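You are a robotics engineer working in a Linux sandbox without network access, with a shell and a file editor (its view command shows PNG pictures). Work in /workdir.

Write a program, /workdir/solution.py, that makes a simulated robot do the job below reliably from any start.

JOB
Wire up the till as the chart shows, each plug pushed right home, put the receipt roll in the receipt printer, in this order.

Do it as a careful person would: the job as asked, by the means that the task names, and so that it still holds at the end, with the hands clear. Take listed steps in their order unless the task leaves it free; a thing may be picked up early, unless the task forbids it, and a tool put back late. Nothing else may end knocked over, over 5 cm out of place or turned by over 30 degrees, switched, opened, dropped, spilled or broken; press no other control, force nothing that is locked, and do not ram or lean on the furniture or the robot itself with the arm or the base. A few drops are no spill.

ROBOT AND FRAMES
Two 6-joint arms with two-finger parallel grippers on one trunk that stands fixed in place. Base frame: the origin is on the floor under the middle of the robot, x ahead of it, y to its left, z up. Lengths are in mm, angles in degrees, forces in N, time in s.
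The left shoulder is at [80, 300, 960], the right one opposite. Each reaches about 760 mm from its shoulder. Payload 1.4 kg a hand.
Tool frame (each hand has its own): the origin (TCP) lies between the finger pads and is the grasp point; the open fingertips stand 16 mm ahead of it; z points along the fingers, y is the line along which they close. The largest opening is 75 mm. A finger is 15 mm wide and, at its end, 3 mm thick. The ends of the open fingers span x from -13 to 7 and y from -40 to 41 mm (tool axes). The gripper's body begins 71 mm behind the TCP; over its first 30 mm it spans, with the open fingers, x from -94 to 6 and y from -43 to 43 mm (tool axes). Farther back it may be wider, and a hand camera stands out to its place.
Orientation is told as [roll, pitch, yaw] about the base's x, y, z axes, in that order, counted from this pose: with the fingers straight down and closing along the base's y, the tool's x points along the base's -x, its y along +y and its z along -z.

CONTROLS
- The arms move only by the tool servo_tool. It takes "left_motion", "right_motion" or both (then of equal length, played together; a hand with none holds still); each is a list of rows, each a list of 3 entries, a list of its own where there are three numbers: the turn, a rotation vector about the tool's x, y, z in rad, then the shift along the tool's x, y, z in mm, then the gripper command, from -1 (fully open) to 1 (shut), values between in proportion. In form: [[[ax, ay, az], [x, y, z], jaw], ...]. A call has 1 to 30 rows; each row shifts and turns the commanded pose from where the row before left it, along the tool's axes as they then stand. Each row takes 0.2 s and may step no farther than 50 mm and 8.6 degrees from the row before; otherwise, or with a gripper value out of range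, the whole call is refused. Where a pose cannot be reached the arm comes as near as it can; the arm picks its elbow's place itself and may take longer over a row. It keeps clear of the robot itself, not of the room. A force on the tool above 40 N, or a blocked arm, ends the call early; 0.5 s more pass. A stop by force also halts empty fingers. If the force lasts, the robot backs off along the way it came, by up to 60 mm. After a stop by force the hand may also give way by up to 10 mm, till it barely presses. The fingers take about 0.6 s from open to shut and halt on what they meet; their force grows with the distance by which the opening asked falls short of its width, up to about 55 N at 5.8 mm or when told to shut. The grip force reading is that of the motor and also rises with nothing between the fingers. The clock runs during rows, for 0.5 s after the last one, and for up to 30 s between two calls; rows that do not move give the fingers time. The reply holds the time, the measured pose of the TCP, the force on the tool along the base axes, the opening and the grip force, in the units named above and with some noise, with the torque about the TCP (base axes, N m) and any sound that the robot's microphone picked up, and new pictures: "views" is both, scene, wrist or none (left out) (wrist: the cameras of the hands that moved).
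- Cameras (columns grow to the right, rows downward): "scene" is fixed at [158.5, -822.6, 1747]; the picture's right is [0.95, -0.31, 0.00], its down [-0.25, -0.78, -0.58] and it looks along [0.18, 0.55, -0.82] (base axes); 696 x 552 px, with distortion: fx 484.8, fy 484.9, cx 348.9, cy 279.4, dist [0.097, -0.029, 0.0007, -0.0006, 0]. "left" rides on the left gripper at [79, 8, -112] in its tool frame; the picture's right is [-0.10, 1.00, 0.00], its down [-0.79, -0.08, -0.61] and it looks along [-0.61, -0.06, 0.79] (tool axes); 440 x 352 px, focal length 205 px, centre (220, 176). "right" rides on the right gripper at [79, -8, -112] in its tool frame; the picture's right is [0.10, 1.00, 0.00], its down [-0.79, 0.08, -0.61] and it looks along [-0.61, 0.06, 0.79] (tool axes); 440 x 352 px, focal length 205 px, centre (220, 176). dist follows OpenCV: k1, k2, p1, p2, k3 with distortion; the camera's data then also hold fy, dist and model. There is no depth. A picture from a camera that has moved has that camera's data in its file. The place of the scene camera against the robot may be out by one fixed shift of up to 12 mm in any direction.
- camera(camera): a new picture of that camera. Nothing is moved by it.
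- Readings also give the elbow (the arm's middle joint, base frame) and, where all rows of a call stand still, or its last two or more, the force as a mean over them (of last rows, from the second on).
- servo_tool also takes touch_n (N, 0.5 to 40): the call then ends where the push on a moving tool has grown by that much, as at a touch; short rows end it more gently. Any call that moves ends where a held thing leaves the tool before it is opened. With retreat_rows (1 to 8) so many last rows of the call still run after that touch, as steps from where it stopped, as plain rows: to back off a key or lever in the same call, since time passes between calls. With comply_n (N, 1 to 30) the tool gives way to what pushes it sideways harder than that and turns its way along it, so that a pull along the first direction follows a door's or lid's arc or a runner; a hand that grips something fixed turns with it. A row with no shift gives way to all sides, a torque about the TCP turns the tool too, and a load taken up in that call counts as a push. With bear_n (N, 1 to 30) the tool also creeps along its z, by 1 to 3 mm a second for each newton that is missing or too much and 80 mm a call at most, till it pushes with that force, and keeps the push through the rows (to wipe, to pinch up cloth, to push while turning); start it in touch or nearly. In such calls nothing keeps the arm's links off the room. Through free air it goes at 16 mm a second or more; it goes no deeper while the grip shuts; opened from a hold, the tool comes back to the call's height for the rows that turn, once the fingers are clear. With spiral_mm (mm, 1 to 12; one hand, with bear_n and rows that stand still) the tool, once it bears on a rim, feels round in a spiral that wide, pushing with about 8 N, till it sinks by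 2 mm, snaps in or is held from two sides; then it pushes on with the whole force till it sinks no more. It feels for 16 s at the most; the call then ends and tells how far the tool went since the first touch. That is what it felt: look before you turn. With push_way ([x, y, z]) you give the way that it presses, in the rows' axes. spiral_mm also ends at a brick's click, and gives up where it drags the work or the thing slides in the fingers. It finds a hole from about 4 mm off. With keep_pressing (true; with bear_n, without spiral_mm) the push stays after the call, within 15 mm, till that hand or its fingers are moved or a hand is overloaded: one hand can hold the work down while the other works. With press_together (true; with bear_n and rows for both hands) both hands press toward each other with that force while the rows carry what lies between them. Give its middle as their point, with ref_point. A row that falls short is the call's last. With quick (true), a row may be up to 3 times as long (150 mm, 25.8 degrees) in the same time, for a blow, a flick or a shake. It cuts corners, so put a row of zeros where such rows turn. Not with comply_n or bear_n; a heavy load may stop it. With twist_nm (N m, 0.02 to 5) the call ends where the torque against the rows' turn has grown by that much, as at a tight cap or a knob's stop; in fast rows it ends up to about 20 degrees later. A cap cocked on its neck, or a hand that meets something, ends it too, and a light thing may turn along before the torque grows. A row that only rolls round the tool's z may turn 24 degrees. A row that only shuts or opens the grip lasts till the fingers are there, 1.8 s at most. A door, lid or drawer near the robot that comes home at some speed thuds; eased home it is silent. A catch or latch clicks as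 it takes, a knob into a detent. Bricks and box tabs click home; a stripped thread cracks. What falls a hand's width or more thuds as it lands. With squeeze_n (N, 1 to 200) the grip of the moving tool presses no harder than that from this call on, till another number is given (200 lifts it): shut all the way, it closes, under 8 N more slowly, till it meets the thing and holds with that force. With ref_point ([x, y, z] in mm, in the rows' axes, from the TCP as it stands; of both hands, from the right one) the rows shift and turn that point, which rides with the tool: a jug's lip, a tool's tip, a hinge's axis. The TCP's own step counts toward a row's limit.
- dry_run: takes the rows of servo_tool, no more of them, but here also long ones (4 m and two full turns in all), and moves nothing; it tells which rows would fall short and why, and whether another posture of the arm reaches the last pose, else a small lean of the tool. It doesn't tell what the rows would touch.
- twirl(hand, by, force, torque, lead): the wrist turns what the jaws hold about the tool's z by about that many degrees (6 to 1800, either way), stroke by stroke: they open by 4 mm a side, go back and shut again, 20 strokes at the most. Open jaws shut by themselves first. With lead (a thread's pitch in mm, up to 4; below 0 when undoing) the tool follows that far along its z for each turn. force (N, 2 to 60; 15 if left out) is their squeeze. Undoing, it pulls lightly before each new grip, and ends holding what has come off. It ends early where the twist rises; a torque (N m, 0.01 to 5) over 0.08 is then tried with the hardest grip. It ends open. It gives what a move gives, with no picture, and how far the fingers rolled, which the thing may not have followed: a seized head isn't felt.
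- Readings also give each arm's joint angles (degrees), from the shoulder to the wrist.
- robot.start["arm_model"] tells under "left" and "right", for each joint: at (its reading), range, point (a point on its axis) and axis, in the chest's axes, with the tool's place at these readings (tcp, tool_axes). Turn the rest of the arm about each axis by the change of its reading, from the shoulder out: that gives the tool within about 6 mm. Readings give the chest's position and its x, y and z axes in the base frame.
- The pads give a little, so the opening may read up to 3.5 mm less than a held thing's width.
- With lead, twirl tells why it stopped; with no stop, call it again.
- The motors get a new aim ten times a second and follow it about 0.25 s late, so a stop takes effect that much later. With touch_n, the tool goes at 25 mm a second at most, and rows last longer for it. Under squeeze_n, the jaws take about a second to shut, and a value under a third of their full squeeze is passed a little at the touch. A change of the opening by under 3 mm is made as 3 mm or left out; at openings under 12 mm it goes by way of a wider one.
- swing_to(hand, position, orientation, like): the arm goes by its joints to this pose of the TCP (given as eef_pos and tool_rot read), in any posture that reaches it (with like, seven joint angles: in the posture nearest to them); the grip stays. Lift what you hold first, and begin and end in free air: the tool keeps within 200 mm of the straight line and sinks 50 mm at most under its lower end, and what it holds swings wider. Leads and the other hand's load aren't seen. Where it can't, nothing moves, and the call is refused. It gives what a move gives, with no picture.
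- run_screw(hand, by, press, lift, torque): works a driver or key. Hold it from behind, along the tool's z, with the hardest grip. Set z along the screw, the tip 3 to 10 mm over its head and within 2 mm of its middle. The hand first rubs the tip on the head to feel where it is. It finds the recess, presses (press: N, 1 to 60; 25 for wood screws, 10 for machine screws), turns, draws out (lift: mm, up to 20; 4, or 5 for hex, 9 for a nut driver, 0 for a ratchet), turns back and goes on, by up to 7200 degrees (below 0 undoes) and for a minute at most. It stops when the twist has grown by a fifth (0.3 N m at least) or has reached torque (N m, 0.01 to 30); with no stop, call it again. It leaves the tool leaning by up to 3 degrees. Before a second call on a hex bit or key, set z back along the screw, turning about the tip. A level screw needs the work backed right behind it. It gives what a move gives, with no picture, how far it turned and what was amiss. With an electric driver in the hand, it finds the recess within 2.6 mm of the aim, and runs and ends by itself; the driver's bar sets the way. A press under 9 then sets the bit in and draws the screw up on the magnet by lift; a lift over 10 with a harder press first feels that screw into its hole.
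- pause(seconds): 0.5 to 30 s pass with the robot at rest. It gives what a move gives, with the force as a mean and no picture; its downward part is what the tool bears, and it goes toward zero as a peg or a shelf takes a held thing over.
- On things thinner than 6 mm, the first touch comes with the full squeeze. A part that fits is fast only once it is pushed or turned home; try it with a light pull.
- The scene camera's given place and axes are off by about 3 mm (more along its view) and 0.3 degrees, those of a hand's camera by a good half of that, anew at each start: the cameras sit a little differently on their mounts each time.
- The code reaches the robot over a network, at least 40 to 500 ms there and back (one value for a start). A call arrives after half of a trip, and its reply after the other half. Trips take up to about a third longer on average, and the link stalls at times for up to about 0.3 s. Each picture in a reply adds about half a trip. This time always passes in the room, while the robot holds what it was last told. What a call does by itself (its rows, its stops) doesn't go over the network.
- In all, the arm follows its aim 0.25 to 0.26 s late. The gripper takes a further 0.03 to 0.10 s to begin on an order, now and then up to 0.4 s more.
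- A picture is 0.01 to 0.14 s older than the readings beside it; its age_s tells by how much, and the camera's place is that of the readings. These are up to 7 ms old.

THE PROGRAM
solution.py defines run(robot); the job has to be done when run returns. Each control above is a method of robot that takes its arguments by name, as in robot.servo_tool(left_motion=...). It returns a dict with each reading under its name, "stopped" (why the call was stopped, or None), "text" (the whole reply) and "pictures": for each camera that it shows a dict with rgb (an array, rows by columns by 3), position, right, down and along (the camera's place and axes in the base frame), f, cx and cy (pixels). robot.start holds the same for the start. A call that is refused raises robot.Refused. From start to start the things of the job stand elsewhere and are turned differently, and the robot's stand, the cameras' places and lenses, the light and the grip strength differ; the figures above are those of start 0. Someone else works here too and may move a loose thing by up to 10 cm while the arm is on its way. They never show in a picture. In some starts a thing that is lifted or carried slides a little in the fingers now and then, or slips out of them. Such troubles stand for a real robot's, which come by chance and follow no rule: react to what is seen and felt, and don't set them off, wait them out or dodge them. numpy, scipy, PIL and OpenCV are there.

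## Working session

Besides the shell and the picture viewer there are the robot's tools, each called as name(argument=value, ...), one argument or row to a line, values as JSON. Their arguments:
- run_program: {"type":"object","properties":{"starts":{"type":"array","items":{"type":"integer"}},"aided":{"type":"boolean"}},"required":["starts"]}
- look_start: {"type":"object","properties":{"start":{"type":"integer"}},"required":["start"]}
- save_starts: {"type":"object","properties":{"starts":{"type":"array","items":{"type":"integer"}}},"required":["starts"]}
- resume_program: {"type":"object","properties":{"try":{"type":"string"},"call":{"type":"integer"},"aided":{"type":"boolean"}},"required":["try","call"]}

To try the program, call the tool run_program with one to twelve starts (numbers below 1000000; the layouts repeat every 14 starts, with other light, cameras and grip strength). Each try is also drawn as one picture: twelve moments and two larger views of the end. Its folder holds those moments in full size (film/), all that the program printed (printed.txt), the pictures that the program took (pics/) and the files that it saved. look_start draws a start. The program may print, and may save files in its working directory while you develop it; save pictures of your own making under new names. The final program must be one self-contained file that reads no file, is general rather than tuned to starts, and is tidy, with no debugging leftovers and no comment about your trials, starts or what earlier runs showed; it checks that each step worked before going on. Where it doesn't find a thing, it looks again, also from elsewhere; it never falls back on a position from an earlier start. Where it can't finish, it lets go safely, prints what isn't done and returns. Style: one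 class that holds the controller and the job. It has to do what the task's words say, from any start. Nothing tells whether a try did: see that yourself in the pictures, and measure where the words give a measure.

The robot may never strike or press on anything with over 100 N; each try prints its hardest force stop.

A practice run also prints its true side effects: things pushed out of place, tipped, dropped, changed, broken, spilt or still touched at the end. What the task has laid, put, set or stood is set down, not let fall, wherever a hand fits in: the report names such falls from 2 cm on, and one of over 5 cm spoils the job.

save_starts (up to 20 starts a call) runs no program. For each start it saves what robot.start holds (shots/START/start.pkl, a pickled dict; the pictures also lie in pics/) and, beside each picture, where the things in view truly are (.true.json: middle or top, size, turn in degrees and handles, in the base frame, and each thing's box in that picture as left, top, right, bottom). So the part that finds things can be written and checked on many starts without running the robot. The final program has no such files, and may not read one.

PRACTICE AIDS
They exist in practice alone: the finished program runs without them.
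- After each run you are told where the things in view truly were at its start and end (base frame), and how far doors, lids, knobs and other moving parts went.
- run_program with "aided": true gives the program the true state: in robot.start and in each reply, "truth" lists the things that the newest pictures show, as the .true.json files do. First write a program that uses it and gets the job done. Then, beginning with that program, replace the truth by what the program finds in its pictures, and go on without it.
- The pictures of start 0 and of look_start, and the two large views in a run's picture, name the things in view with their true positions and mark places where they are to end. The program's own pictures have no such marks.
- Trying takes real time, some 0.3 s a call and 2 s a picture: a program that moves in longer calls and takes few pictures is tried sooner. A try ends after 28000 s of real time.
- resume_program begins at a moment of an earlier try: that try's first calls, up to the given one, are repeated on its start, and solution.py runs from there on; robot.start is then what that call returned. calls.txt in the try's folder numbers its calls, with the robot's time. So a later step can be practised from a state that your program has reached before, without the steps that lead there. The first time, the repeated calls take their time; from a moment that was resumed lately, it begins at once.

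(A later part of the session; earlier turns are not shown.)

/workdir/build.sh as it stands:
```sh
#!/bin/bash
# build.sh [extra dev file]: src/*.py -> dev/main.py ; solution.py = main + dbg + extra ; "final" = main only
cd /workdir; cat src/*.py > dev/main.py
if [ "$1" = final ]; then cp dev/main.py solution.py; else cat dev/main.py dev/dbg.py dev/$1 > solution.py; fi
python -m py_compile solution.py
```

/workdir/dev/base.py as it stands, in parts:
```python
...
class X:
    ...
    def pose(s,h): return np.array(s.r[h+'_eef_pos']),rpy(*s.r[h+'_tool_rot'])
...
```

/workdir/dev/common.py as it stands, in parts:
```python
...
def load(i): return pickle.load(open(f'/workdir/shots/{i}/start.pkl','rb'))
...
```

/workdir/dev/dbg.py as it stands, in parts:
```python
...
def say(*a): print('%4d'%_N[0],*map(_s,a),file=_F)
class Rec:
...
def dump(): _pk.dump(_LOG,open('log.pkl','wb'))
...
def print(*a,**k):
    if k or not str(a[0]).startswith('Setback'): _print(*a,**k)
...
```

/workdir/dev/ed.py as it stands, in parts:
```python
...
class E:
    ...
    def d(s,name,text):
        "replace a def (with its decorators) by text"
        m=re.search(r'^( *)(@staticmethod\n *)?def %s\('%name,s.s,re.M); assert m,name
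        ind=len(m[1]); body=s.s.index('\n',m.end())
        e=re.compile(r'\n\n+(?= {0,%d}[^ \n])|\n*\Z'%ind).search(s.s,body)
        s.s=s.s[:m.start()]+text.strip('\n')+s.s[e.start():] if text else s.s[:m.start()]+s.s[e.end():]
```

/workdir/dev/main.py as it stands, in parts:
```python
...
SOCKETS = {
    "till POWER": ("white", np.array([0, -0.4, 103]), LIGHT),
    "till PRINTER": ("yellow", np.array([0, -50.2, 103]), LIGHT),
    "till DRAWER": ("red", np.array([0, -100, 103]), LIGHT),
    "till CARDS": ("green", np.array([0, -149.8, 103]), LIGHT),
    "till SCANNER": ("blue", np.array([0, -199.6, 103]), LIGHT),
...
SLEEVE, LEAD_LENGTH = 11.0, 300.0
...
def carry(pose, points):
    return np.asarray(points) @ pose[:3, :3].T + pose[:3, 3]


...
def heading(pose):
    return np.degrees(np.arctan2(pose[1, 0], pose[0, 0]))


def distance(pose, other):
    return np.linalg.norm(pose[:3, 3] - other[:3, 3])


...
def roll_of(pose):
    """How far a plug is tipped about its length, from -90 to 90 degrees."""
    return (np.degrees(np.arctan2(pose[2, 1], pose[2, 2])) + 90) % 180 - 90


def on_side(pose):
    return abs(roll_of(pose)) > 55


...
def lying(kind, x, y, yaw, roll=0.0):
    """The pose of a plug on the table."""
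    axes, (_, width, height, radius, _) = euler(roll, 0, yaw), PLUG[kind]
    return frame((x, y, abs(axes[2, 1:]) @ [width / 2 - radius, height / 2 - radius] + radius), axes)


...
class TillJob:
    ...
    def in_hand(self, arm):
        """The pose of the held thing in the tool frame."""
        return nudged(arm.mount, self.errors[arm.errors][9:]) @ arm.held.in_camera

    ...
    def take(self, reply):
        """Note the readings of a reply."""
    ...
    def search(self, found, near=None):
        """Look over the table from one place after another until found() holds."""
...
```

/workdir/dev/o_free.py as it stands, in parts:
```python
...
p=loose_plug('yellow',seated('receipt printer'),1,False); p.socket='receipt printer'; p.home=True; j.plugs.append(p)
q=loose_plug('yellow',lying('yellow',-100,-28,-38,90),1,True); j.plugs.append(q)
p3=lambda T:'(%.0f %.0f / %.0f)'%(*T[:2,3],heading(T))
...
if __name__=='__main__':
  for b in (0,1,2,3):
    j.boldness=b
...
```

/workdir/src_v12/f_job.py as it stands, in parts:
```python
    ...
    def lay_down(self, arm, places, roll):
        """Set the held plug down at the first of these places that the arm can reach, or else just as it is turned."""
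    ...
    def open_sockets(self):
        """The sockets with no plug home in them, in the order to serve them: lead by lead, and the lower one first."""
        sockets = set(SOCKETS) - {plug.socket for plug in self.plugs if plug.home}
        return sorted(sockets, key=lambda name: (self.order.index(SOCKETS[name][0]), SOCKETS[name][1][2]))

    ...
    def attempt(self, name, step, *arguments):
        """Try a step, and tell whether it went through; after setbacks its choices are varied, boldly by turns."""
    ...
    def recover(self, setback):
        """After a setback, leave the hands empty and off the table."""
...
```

```bash
cd /workdir && python - <<'E'
import glob,re,numpy as np
S={'yellow':[(130,40),(-50,103)],'red':[(-160,40),(-100,103)],'green':[(-305,40),(-150,103)],'blue':[(-415,40),(-200,103)],'white':[(235,30),(0,103)]}
Y={"till POWER":-0.4,"till PRINTER":-50,"till DRAWER":-100,"till CARDS":-150,"till SCANNER":-200,"power supply":235,"receipt printer":130,"cash drawer":-160,"card reader":-305,"scanner":-415}
for f in sorted(glob.glob('runs/0[4-6]*/dbg.txt')):
    L=open(f).read().split('\n'); home=None
    for i,l in enumerate(L):
        m=re.search(r'HOME (.*)',l)
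        if m: home=m.group(1)
        m=re.search(r'SHIFT \((-?\d+) (-?\d+) -?\d+ / (-?\d+)\) (-?(35|145))',l)
        if m and i+1<len(L) and 'WORK' in L[i+1] and home in Y:
            x,y,h=map(float,m.groups()[:3]); ax=np.array([np.cos(np.radians(h)),np.sin(np.radians(h))])
            way=np.array([x,y])-27*ax-[-43,Y[home]]
            nxt=[re.sub(r'^ *\d+ ','',a) for a in L[i+2:i+60] if re.search('WORK|SETBACK|HOME|pop',a)][:3]
            ok='OK ' if len(nxt)>1 and 'HOME' in nxt[1] else 'no '
            src=re.search(r'(\w+) (\(.*?\)\S*)',L[i+1])
            print(f[5:8],f[14:17],ok,home[:10],src.group(1)[0],src.group(2),'->',m.group(1,2,3,4),'bend %.0f'%(300-way@ax), '' if ok=='OK ' else [re.sub(r'.* : ','',n)[:34] for n in nxt[:2]])
E
```

```text
042 233 no  till SCANN b (-146 -417 7 / -83)R-88 -> ('-195', '-387', '-113', '-35') bend 95 ['the fingers missed a blue plug [3.', 'r blue (-127 -418 8 / -83)R-88 (t0']
042 233 no  till SCANN b (-127 -418 8 / -83)R-88 -> ('-177', '-388', '-113', '-35') bend 102 ['r blue (-173 -394 8 / -92)R-88 (t0', 'l blue (-191 -397 5 / -99) (t43 l0']
042 233 no  till SCANN b (-173 -394 8 / -92)R-88 -> ('-195', '-394', '-122', '-35') bend 82 ['l blue (-191 -397 5 / -99) (t43 l0', 'a blue plug lies tipped [38.4, 4.0']
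042 233 no  till SCANN b (-194 -400 8 / -103)R87 -> ('-195', '-400', '-133', '145') bend 77 ['l blue (-16 -200 103 / 0) (t43 l0 ', "!! ['heard: pop']"]
042 233 no  till SCANN b (-157 -424 7 / -89)R-88 -> ('-182', '-394', '-119', '-35') bend 90 ['a blue plug is not where it was [2', 'l blue (-157 -427 6 / -90) (t43 l0']
042 233 no  till SCANN b (-158 -422 6 / -91)R-89 -> ('-195', '-392', '-121', '-35') bend 84 ['l blue (-148 -426 6 / -91) (t43 l0', 'a blue plug lies tipped [39.3, 24.']
042 233 no  till SCANN b (-137 -434 8 / -86)R-89 -> ('-195', '-404', '-116', '-35') bend 77 ['l blue (-187 -408 6 / -100) (t48.5', 'a blue plug lies tipped [39.1, 2.1']
042 233 no  till SCANN b (-190 -409 8 / -102)R90 -> ('-195', '-409', '-132', '145') bend 70 ['l blue (-186 -415 5 / -100) (t43 l', 'a blue plug lies tipped [39.1, 4.0']
044 23/ no  cash drawe r (-122 -416 8 / -69)R90 -> ('-195', '-386', '-129', '145') bend 56 ['a red plug is not where it was [2.', 'l red (-117 -414 5 / -74) (t48.5 l']
046 233 no  till DRAWE r (-118 -347 8 / -60)R90 -> ('-70', '-347', '-90', '145') bend 80 ['a red plug is not where it was [2.', 'l red (-119 -347 7 / -62) (t48.5 l']
046 233 no  till DRAWE r (-112 -368 8 / -65)R90 -> ('-195', '-338', '-125', '145') bend 45 ['a red plug is not where it was [2.']
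047 23/ no  till DRAWE r (-102 -366 8 / -104)R90 -> ('-102', '-366', '-104', '145') bend 55 ['l red (-98 -360 7 / -109) (t48.5 l', 'a red plug lies on another face th']
052 274 no  receipt pr y (-118 -171 8 / -74)R90 -> ('-93', '-141', '-104', '145') bend 52 ['a yellow plug is not where it was ', 'l yellow (-113 -155 6 / -89) (t43 ']
057 387 no  cash drawe r (-122 -395 8 / -82)R90 -> ('-195', '-395', '-112', '145') bend 52 ['a finger landed on a red plug [26.', 'l red (-124 -398 7 / -68) (t35 l0 ']
058 313 no  receipt pr y (-134 -65 8 / -53)R90 -> ('-109', '-65', '-113', '145') bend 122 ['a yellow plug has moved [28.9, 36.', 'r yellow (-144 -54 9 / -55)R87 (t0']
058 313 no  receipt pr y (-144 -54 9 / -55)R87 -> ('-119', '-84', '-115', '145') bend 101 ['r yellow (-139 -60 7 / -56) (t43 l', 'a yellow plug lies on another face']
058 313 no  receipt pr y (-138 -64 8 / -55)R90 -> ('-113', '-64', '-115', '145') bend 122 ['a yellow plug has moved [28.9, 36.', 'r yellow (-16 130 40 / 0) (t43 l0 ']
068 334 no  receipt pr y (-92 -165 8 / -49)R90 -> ('-70', '-165', '-79', '145') bend 43 ['a yellow plug is not where it was ', 'l yellow (-100 -145 7 / -77) (t43 ']
068 339 no  cash drawe r (-113 -405 8 / -170)R90 -> ('-88', '-435', '-110', '145') bend 53 ['a red plug has moved [28.9, 36.1]', 'r red (-122 -414 9 / -130)R-54P-6 ']
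```

```bash
cd /workdir && grep -h -B5 -A3 "another face" runs/068_start335/dbg.txt runs/068_start340/dbg.txt | grep -v "look" | cut -c1-150; echo; grep -h -A1 "another face" runs/0[4-6]*/dbg.txt | grep SHIFT | awk '{print $3=="None"?"None":"plan"}' | sort | uniq -c; cd dev; python - <<'E'
from main import *
for r in (90,89,91,-90): print(r,roll_of(lying('yellow',-100,-28,-38,r)))
E
sed -i 's/-28,-38,90)/-28,-38,89)/; s/for b in (0,1,2,3)/for b in (0,1)/; s/if b<2:/if 0:/' o_free.py; OMP_NUM_THREADS=1 timeout 200 python o_free.py | tail -2; grep -n "def fit_lying" -A22 ../src/d_plugs.py
```

```text
  71   table y(-167 -141 8 / -86)1.0 g(-180 -73 5 / 95)1.0 b(-126 -156 5 / 90)1.0 r(-61 -190 6 / 100)0.9 w(-192 41 7 / -94)0.9 r(1 -533 6 / -78)0.8? g
  71 SHIFT (-142 -81 7 / -86) 0
  71 WORK till PRINTER : r yellow (-167 -141 8 / -86) (t20 l0 k180 r22 s0 u7.7)
  79 SETBACK till PRINTER : a yellow plug lies on another face than it seemed to [29.1, 13.1]
  81 SHIFT None None
  81 WORK till PRINTER : l yellow (-16 130 40 / 0) (t43 l0 k0 r22 s-3 u0)
--
  55   table y(-122 -120 7 / -62)1.0 g(-192 -60 6 / 92)1.0 r(-31 -190 6 / 83)1.0 r(-66 -537 6 / -95)0.9? g(-180 -409 5 / -88)0.9? b(-115 -439 6 / -91)
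  55 SHIFT (-147 -120 7 / -92) 0
  55 WORK till PRINTER : r yellow (-122 -120 7 / -62) (t20 l0 k180 r22 s0 u7.7)
  65 SETBACK till PRINTER : a yellow plug lies on another face than it seemed to [29.0, 13.0]
  67 SHIFT None None
  67 WORK till PRINTER : l yellow (-16 130 40 / 0) (t43 l0 k0 r22 s-3 u0)

     23 None
     10 plan
90 -90.0
89 89.0
91 -89.0
-90 -90.0
0 ('right', Grip(tilt=0, lean=0, skew=160, room=22, slide=0, lift=0), '(-70 -58 / -68)', np.float64(145.0))
1 ('right', Grip(tilt=0, lean=0, skew=160, room=22, slide=0, lift=0), '(-70 -58 / -68)', np.float64(145.0))
174:def fit_lying(view, guess, colour, turns, shifts=((0, 0),), flat_within=22):
175-    """Fit a plug that lies on the table near a guess, starting from these further rolls and these shifts of it.
176-
177-    Its lead may hold it tipped or with its tail up; if it is nearly level, it is taken to lie flat."""
178-    fits = []
179-    for turning, shift in product(turns, shifts):
180-        middle = guess[:2, 3] + euler(yaw=heading(guess))[:2, :2] @ shift
181-        start = lying(colour, *middle, heading(guess), roll_of(guess) + turning)
182-        if not is_loose(guess):
183-            start[2, 3] = guess[2, 3]
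184-        level = np.kron(np.eye(2), euler(roll_of(guess) + turning))
185-        fit = fit_outline(view, start, colour, level.T @ spread(5, 5, 2.5, 12, 6, 8) @ level, (7, 4, 2.5, 1.5))
186-        fits.append((fit.share - 0.13 * bool(turning), fit))
187-    pose, share = max(fits, key=lambda item: item[0])[1]
188-    roll, pitch, yaw = Rotation.from_matrix(pose[:3, :3]).as_euler("xyz", degrees=True)
189-    symmetry = 90 if PLUG[colour][1] == PLUG[colour][2] else 180
190-    roll = (roll + symmetry / 2) % symmetry - symmetry / 2
191-    return Fit(frame(pose[:3, 3], euler(roll * (abs(roll) > flat_within), pitch * (abs(pitch) > 5), yaw)), share)
192-
193-
194-def spot_roll(view):
195-    """The fit of the roll on the table or on its cradle, or None."""
196-    points = TABLE_GRID[::2, ::2] + [0, 0, 20]
```

```bash
cd /workdir && python - <<'E'
import sys; sys.path.insert(0,'/workdir/dev')
from ed import *
with E('src/f_job.py') as e:
    e.r('''                plug.pose = lying(plug.kind, *plug.pose[:2, 3], heading(plug.pose), roll_of(plug.pose) + 90)
''','''                roll = roll_of(plug.pose)
                plug.pose = lying(plug.kind, *plug.pose[:2, 3], heading(plug.pose), roll - np.copysign(90, roll))
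''')
    e.r('''    def free_places(self, plug, near):
        """Poses on the open table, near this one, to which a plug's lead lets it go, the best first.

        A lead that is fast at its other end twists the less, the straighter it runs."""
''','''    def bend(self, plug, pose):
        """How much of a fast lead's length goes into bends with its free plug at this pose; they twist the plug."""
        anchor = self.anchor(plug)
        return 0 if anchor is None else LEAD_LENGTH - (carry(pose, (-27, 0, 0)) - anchor) @ pose[:3, 0]

    def free_places(self, plug, near):
        """Poses on the open table, near this one, to which a plug's lead lets it go, the best first."""
''')
    e.r('''            cost = distance(place, near) / 10 + abs(turning) / 8
            if anchor is not None:
                way = carry(place, (-27, 0, 0)) - anchor
                if np.linalg.norm(way) > LEAD_LENGTH - 25:
                    continue
                cost += (LEAD_LENGTH - way @ place[:3, 0]) / (5 if on_side(plug.pose) else 15)
''','''            if anchor is not None and np.linalg.norm(carry(place, (-27, 0, 0)) - anchor) > LEAD_LENGTH - 25:
                continue
            cost = distance(place, near) / 10 + abs(turning) / 8
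            cost += self.bend(plug, place) / (5 if on_side(plug.pose) else 15)
''')
    e.r('''        A plug that lies on its side is set down tipped so far that it falls flat."""''',
        '''        A plug that lies on its side is set down tipped so far that it falls flat, or where its lead twists less."""''')
    e.r("np.copysign([35, 145], roll), (0,)","np.copysign([35, 145, 90], roll), (0,)")
    e.r('''            for roll, (_, arm, grip) in product(rolls, ways):
''','''            straighter = self.bend(plug, place) < self.bend(plug, plug.pose) - 40
            for roll, (_, arm, grip) in product(rolls if straighter else rolls[:2], ways):
''')
    e.r("self.lay_down(arm, places, 90 * (abs(self.in_hand(arm)[1, 1]) < 0.7))","self.lay_down(arm, places, -90 * round(self.in_hand(arm)[2, 1]))")
    e.r("for force in (2, 5, 9, 14, 20, 26):","for force in (2, 5, 8, 11, 14, 18, 22, 26):")
E
cat > dev/x_state.py <<'E'
def run(robot):
    import glob
    L=_pk.load(open('/workdir/runs/%s/log.pkl'%RUN,'rb'))
    r=Rec(robot); now=r.start; r.start=L[0][2]
    j=TillJob(r); vars(j).update(_pk.load(open('/workdir/runs/%s/state_%d.pkl'%(RUN,CALL),'rb'))); j.take(now)
    for p in j.plugs:
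        if not p.socket and on_side(p.pose): p.pose=lying(p.kind,*p.pose[:2,3],heading(p.pose),roll_of(p.pose))
    j.recover('resume'); so=j.open_sockets()[0]; kind=SOCKETS[so][0]
    for _ in range(14):
        so=j.open_sockets()[0]
        if SOCKETS[so][0]==kind: j.setbacks[so]+=0.1; j.attempt(so,j.work_on,so)
    say('END',dict(j.setbacks)); dump()
import json as _js
RUN,CALL='068_start335',79
E
./build.sh x_state.py; awk 'length>120' src/*.py; cd dev; OMP_NUM_THREADS=1 timeout 200 python o_free.py | tail -2; ls ../runs/068_start3{34,35,39,40}/state*
```

```text
0 ('right', Grip(tilt=0, lean=0, skew=160, room=22, slide=0, lift=0), '(-125 -148 / -98)', np.float64(90.0))
1 ('right', Grip(tilt=0, lean=0, skew=160, room=22, slide=0, lift=0), '(-125 -148 / -98)', np.float64(90.0))
../runs/068_start334/state_62.pkl
../runs/068_start334/state_69.pkl
../runs/068_start334/state_72.pkl
../runs/068_start335/state_79.pkl
../runs/068_start339/state_184.pkl
../runs/068_start339/state_295.pkl
../runs/068_start339/state_338.pkl
../runs/068_start339/state_342.pkl
../runs/068_start339/state_344.pkl
../runs/068_start339/state_79.pkl
../runs/068_start339/state_88.pkl
../runs/068_start340/state_65.pkl
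```

resume_program(
  try="068_start335",
  call=79,
)

```text
start 335: the program ran to its end; ended at 372 s after 52 calls; force stops 0; side effects: none; picture: runs/071_start335/film.png
truly, at the start (base frame, mm): white lead middle [317.0, 158.0, 743.0]; white plug middle [302.0, -15.0, 746.0], turned 175.0 degrees; white plug middle [332.0, 331.0, 746.0], turned -5.0 degrees; yellow lead middle [469.0, -22.0, 743.0]; yellow plug middle [468.0, -197.0, 747.0], turned 180.0 degrees; yellow plug middle [470.0, 154.0, 747.0], turned 0.0 degrees; red lead middle [463.0, -409.0, 743.0]; red plug middle [432.0, -237.0, 747.0], turned 10.0 degrees; red plug middle [494.0, -582.0, 747.0], turned -170.0 degrees; green lead middle [329.0, -297.0, 743.0]; green plug middle [313.0, -124.0, 745.0], turned 5.0 degrees; green plug middle [344.0, -469.0, 745.0], turned -175.0 degrees; blue lead middle [368.0, -380.0, 743.0]; blue plug middle [368.0, -207.0, 745.0], turned 0.0 degrees; blue plug middle [368.0, -553.0, 745.0], turned 180.0 degrees; receipt roll middle [450.0, 275.0, 769.0], turned 0.0 degrees
truly, at the end (base frame, mm): white lead middle [317.0, 158.0, 743.0]; white plug middle [302.0, -15.0, 746.0], turned 175.0 degrees; white plug middle [332.0, 331.0, 746.0], turned -5.0 degrees; yellow lead middle [397.0, -5.0, 795.0]; yellow plug middle [480.0, 80.0, 780.0], turned -90.0 degrees; yellow plug middle [480.0, -100.0, 843.0], turned -90.0 degrees; red lead middle [463.0, -409.0, 743.0]; red plug middle [432.0, -237.0, 747.0], turned 10.0 degrees; red plug middle [494.0, -582.0, 747.0], turned -170.0 degrees; green lead middle [326.0, -296.0, 743.0]; green plug middle [313.0, -123.0, 745.0], turned -1.0 degrees; green plug middle [344.0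, -469.0, 745.0], turned -175.0 degrees; blue lead middle [368.0, -380.0, 743.0]; blue plug middle [368.0, -207.0, 745.0], turned 0.0 degrees; blue plug middle [368.0, -553.0, 745.0], turned 180.0 degrees; receipt roll middle [450.0, 275.0, 769.0], turned 0.0 degrees
```

```bash
cd /workdir && sed -i "s/^RUN,CALL=.*/RUN,CALL='068_start340',65/" dev/x_state.py && ./build.sh x_state.py; grep -v "look\|aligned" runs/071*/dbg.txt | cut -c1-130 | head -30
```

```text
   0 SETBACK None : resume [29.1, 13.1]
   2 SHIFT (-70 -132 7 / -89) -35.00
   2 WORK till PRINTER : r yellow (-167 -132 8 / -89)R-90 (t0 l0 k180 r22 s0 u8.8)
  10 SETBACK till PRINTER : a yellow plug lies on another face than it seemed to [29.1, 14.7]
  12 SHIFT (-142 -100 7 / -96) 0
  12 WORK till PRINTER : r yellow (-167 -130 8 / -96)R7 (t20 l-10 k180 r22 s0 u7.7)
  20   picked w 15.00 prior [10.4 -0.0 -15.7 0.0 27.1 180.0]
  27   table y(-143 -110 6 / -90)1.0 g(-181 -73 6 / 89)1.0 b(-126 -156 5 / 90)1.0 r(-61 -191 6 / 100)0.9 w(-192 40 6 / -94)0.9 r(1
  27 WORK till PRINTER : l yellow (-143 -110 6 / -90) (t48.5 l0 k0 r22 s-3 u0)
  39   picked w 15.00 prior [5.8 -0.0 -9.8 0.0 1.7 0.0]
  48   press 8 [7.5 1.6 0.3]
  49   press 15 [11.3 1.5 0.6]
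  50 !! ['heard: snap']
  50   press 21 [16.2 1.4 -0.0]
  52 HOME till PRINTER
  52 END {'receipt printer': 0.7999999999999999, 'till PRINTER': 3.1}
```

resume_program(
  try="068_start340",
  call=65,
)

```text
start 340: the program ran to its end; ended at 323 s after 50 calls; force stops 0; side effects: none; picture: runs/072_start340/film.png
truly, at the start (base frame, mm): white lead middle [378.0, 143.0, 743.0]; white plug middle [376.0, -31.0, 746.0], turned 179.0 degrees; white plug middle [380.0, 317.0, 746.0], turned -1.0 degrees; yellow lead middle [530.0, 190.0, 743.0]; yellow plug middle [511.0, 13.0, 747.0], turned 178.0 degrees; yellow plug middle [523.0, 363.0, 747.0], turned -2.0 degrees; red lead middle [495.0, -411.0, 743.0]; red plug middle [512.0, -237.0, 747.0], turned -6.0 degrees; red plug middle [478.0, -586.0, 747.0], turned 174.0 degrees; green lead middle [358.0, -284.0, 743.0]; green plug middle [352.0, -110.0, 745.0], turned 2.0 degrees; green plug middle [364.0, -457.0, 745.0], turned -178.0 degrees; blue lead middle [435.0, -314.0, 743.0]; blue plug middle [440.0, -140.0, 745.0], turned -2.0 degrees; blue plug middle [430.0, -487.0, 745.0], turned 178.0 degrees; receipt roll middle [500.0, 275.0, 769.0], turned 0.0 degrees
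truly, at the end (base frame, mm): white lead middle [381.0, 143.0, 743.0]; white plug middle [380.0, 317.0, 746.0], turned -1.0 degrees; yellow lead middle [445.0, -22.0, 798.0]; yellow plug middle [531.0, -100.0, 843.0], turned -90.0 degrees; yellow plug middle [530.0, 80.0, 780.0], turned -90.0 degrees; red lead middle [495.0, -411.0, 743.0]; red plug middle [512.0, -237.0, 747.0], turned -6.0 degrees; red plug middle [478.0, -586.0, 747.0], turned 174.0 degrees; green lead middle [358.0, -284.0, 743.0]; green plug middle [352.0, -110.0, 745.0], turned 2.0 degrees; green plug middle [364.0, -457.0, 745.0], turned -178.0 degrees; blue lead middle [443.0, -312.0, 743.0]; blue plug middle [457.0, -138.0, 745.0], turned -2.0 degrees; blue plug middle [430.0, -487.0, 745.0], turned 178.0 degrees; receipt roll middle [500.0, 275.0, 769.0], turned 0.0 degrees
```

```bash
cd /workdir && grep -v "look\|aligned" runs/072*/dbg.txt | cut -c1-130 | head -30
```

```text
   0 SETBACK None : resume [29.0, 13.0]
   2 SHIFT (-147 -149 7 / -93) -90.00
   2 WORK till PRINTER : r yellow (-122 -119 8 / -63)R-90 (t0 l0 k180 r22 s0 u8.8)
  12 SETBACK till PRINTER : a yellow plug lies on another face than it seemed to [29.0, 15.0]
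  14 SHIFT (-147 -139 7 / -85) 0
  14 WORK till PRINTER : r yellow (-122 -109 8 / -55)R10 (t20 l10 k0 r12 s0 u7.7)
  23   picked w 14.80 prior [9.6 0.0 -15.6 -0.0 -27.1 -0.0]
  30   table y(-151 -133 7 / -69)1.0 g(-192 -60 5 / 92)1.0 r(-31 -190 6 / 83)0.9? r(-66 -537 6 / -95)0.8? g(-180 -409 5 / -88)0.8?
  30 WORK till PRINTER : r yellow (-151 -133 7 / -69) (t43 l0 k0 r22 s-3 u0)
  38   picked w 15.00 prior [6.7 -0.0 -10.0 0.0 -3.6 -0.0]
  46   press 8 [6.7 -0.4 0.4]
  47   press 15 [10.7 -0.5 0.7]
  48 !! ['heard: snap']
  48   press 21 [15.5 -0.6 0.6]
  50 HOME till PRINTER
  50 END {'receipt printer': 0.1, 'till PRINTER': 3.1}
```

```bash
cd /workdir && ./build.sh final && awk 'length>120' solution.py | wc -l && wc -l solution.py && python -c "import ast;ast.parse(open('solution.py').read())" && diff <(cat final_v12.py) solution.py | head -150; grep -n -i -E "dbg|debug|TODO|start [0-9]|trial" solution.py | head
```

```text
0
2092 solution.py
1429,1430c1429,1432
<     def free_places(self, plug, near):
<         """Poses on the open table, near this one, to which a plug's lead lets it go, the best first.
---
>     def bend(self, plug, pose):
>         """How much of a fast lead's length goes into bends with its free plug at this pose; they twist the plug."""
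>         anchor = self.anchor(plug)
>         return 0 if anchor is None else LEAD_LENGTH - (carry(pose, (-27, 0, 0)) - anchor) @ pose[:3, 0]
1432c1434,1435
<         A lead that is fast at its other end twists the less, the straighter it runs."""
---
>     def free_places(self, plug, near):
>         """Poses on the open table, near this one, to which a plug's lead lets it go, the best first."""
1436a1440,1441
>             if anchor is not None and np.linalg.norm(carry(place, (-27, 0, 0)) - anchor) > LEAD_LENGTH - 25:
>                 continue
1438,1442c1443
<             if anchor is not None:
<                 way = carry(place, (-27, 0, 0)) - anchor
<                 if np.linalg.norm(way) > LEAD_LENGTH - 25:
<                     continue
<                 cost += (LEAD_LENGTH - way @ place[:3, 0]) / (5 if on_side(plug.pose) else 15)
---
>             cost += self.bend(plug, place) / (5 if on_side(plug.pose) else 15)
1461c1462
<         A plug that lies on its side is set down tipped so far that it falls flat."""
---
>         A plug that lies on its side is set down tipped so far that it falls flat, or where its lead twists less."""
1464c1465
<             roll, rolls, tilts = roll - np.copysign(90, roll), np.copysign([35, 145], roll), (0,)
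---
>             roll, rolls, tilts = roll - np.copysign(90, roll), np.copysign([35, 145, 90], roll), (0,)
1475c1476,1477
<             for roll, (_, arm, grip) in product(rolls, ways):
---
>             straighter = self.bend(plug, place) < self.bend(plug, plug.pose) - 40
>             for roll, (_, arm, grip) in product(rolls if straighter else rolls[:2], ways):
1534c1536,1537
<                 plug.pose = lying(plug.kind, *plug.pose[:2, 3], heading(plug.pose), roll_of(plug.pose) + 90)
---
>                 roll = roll_of(plug.pose)
>                 plug.pose = lying(plug.kind, *plug.pose[:2, 3], heading(plug.pose), roll - np.copysign(90, roll))
1780c1783
<         for force in (2, 5, 9, 14, 20, 26):
---
>         for force in (2, 5, 8, 11, 14, 18, 22, 26):
1965c1968
<             self.lay_down(arm, places, 90 * (abs(self.in_hand(arm)[1, 1]) < 0.7))
---
>             self.lay_down(arm, places, -90 * round(self.in_hand(arm)[2, 1]))
```

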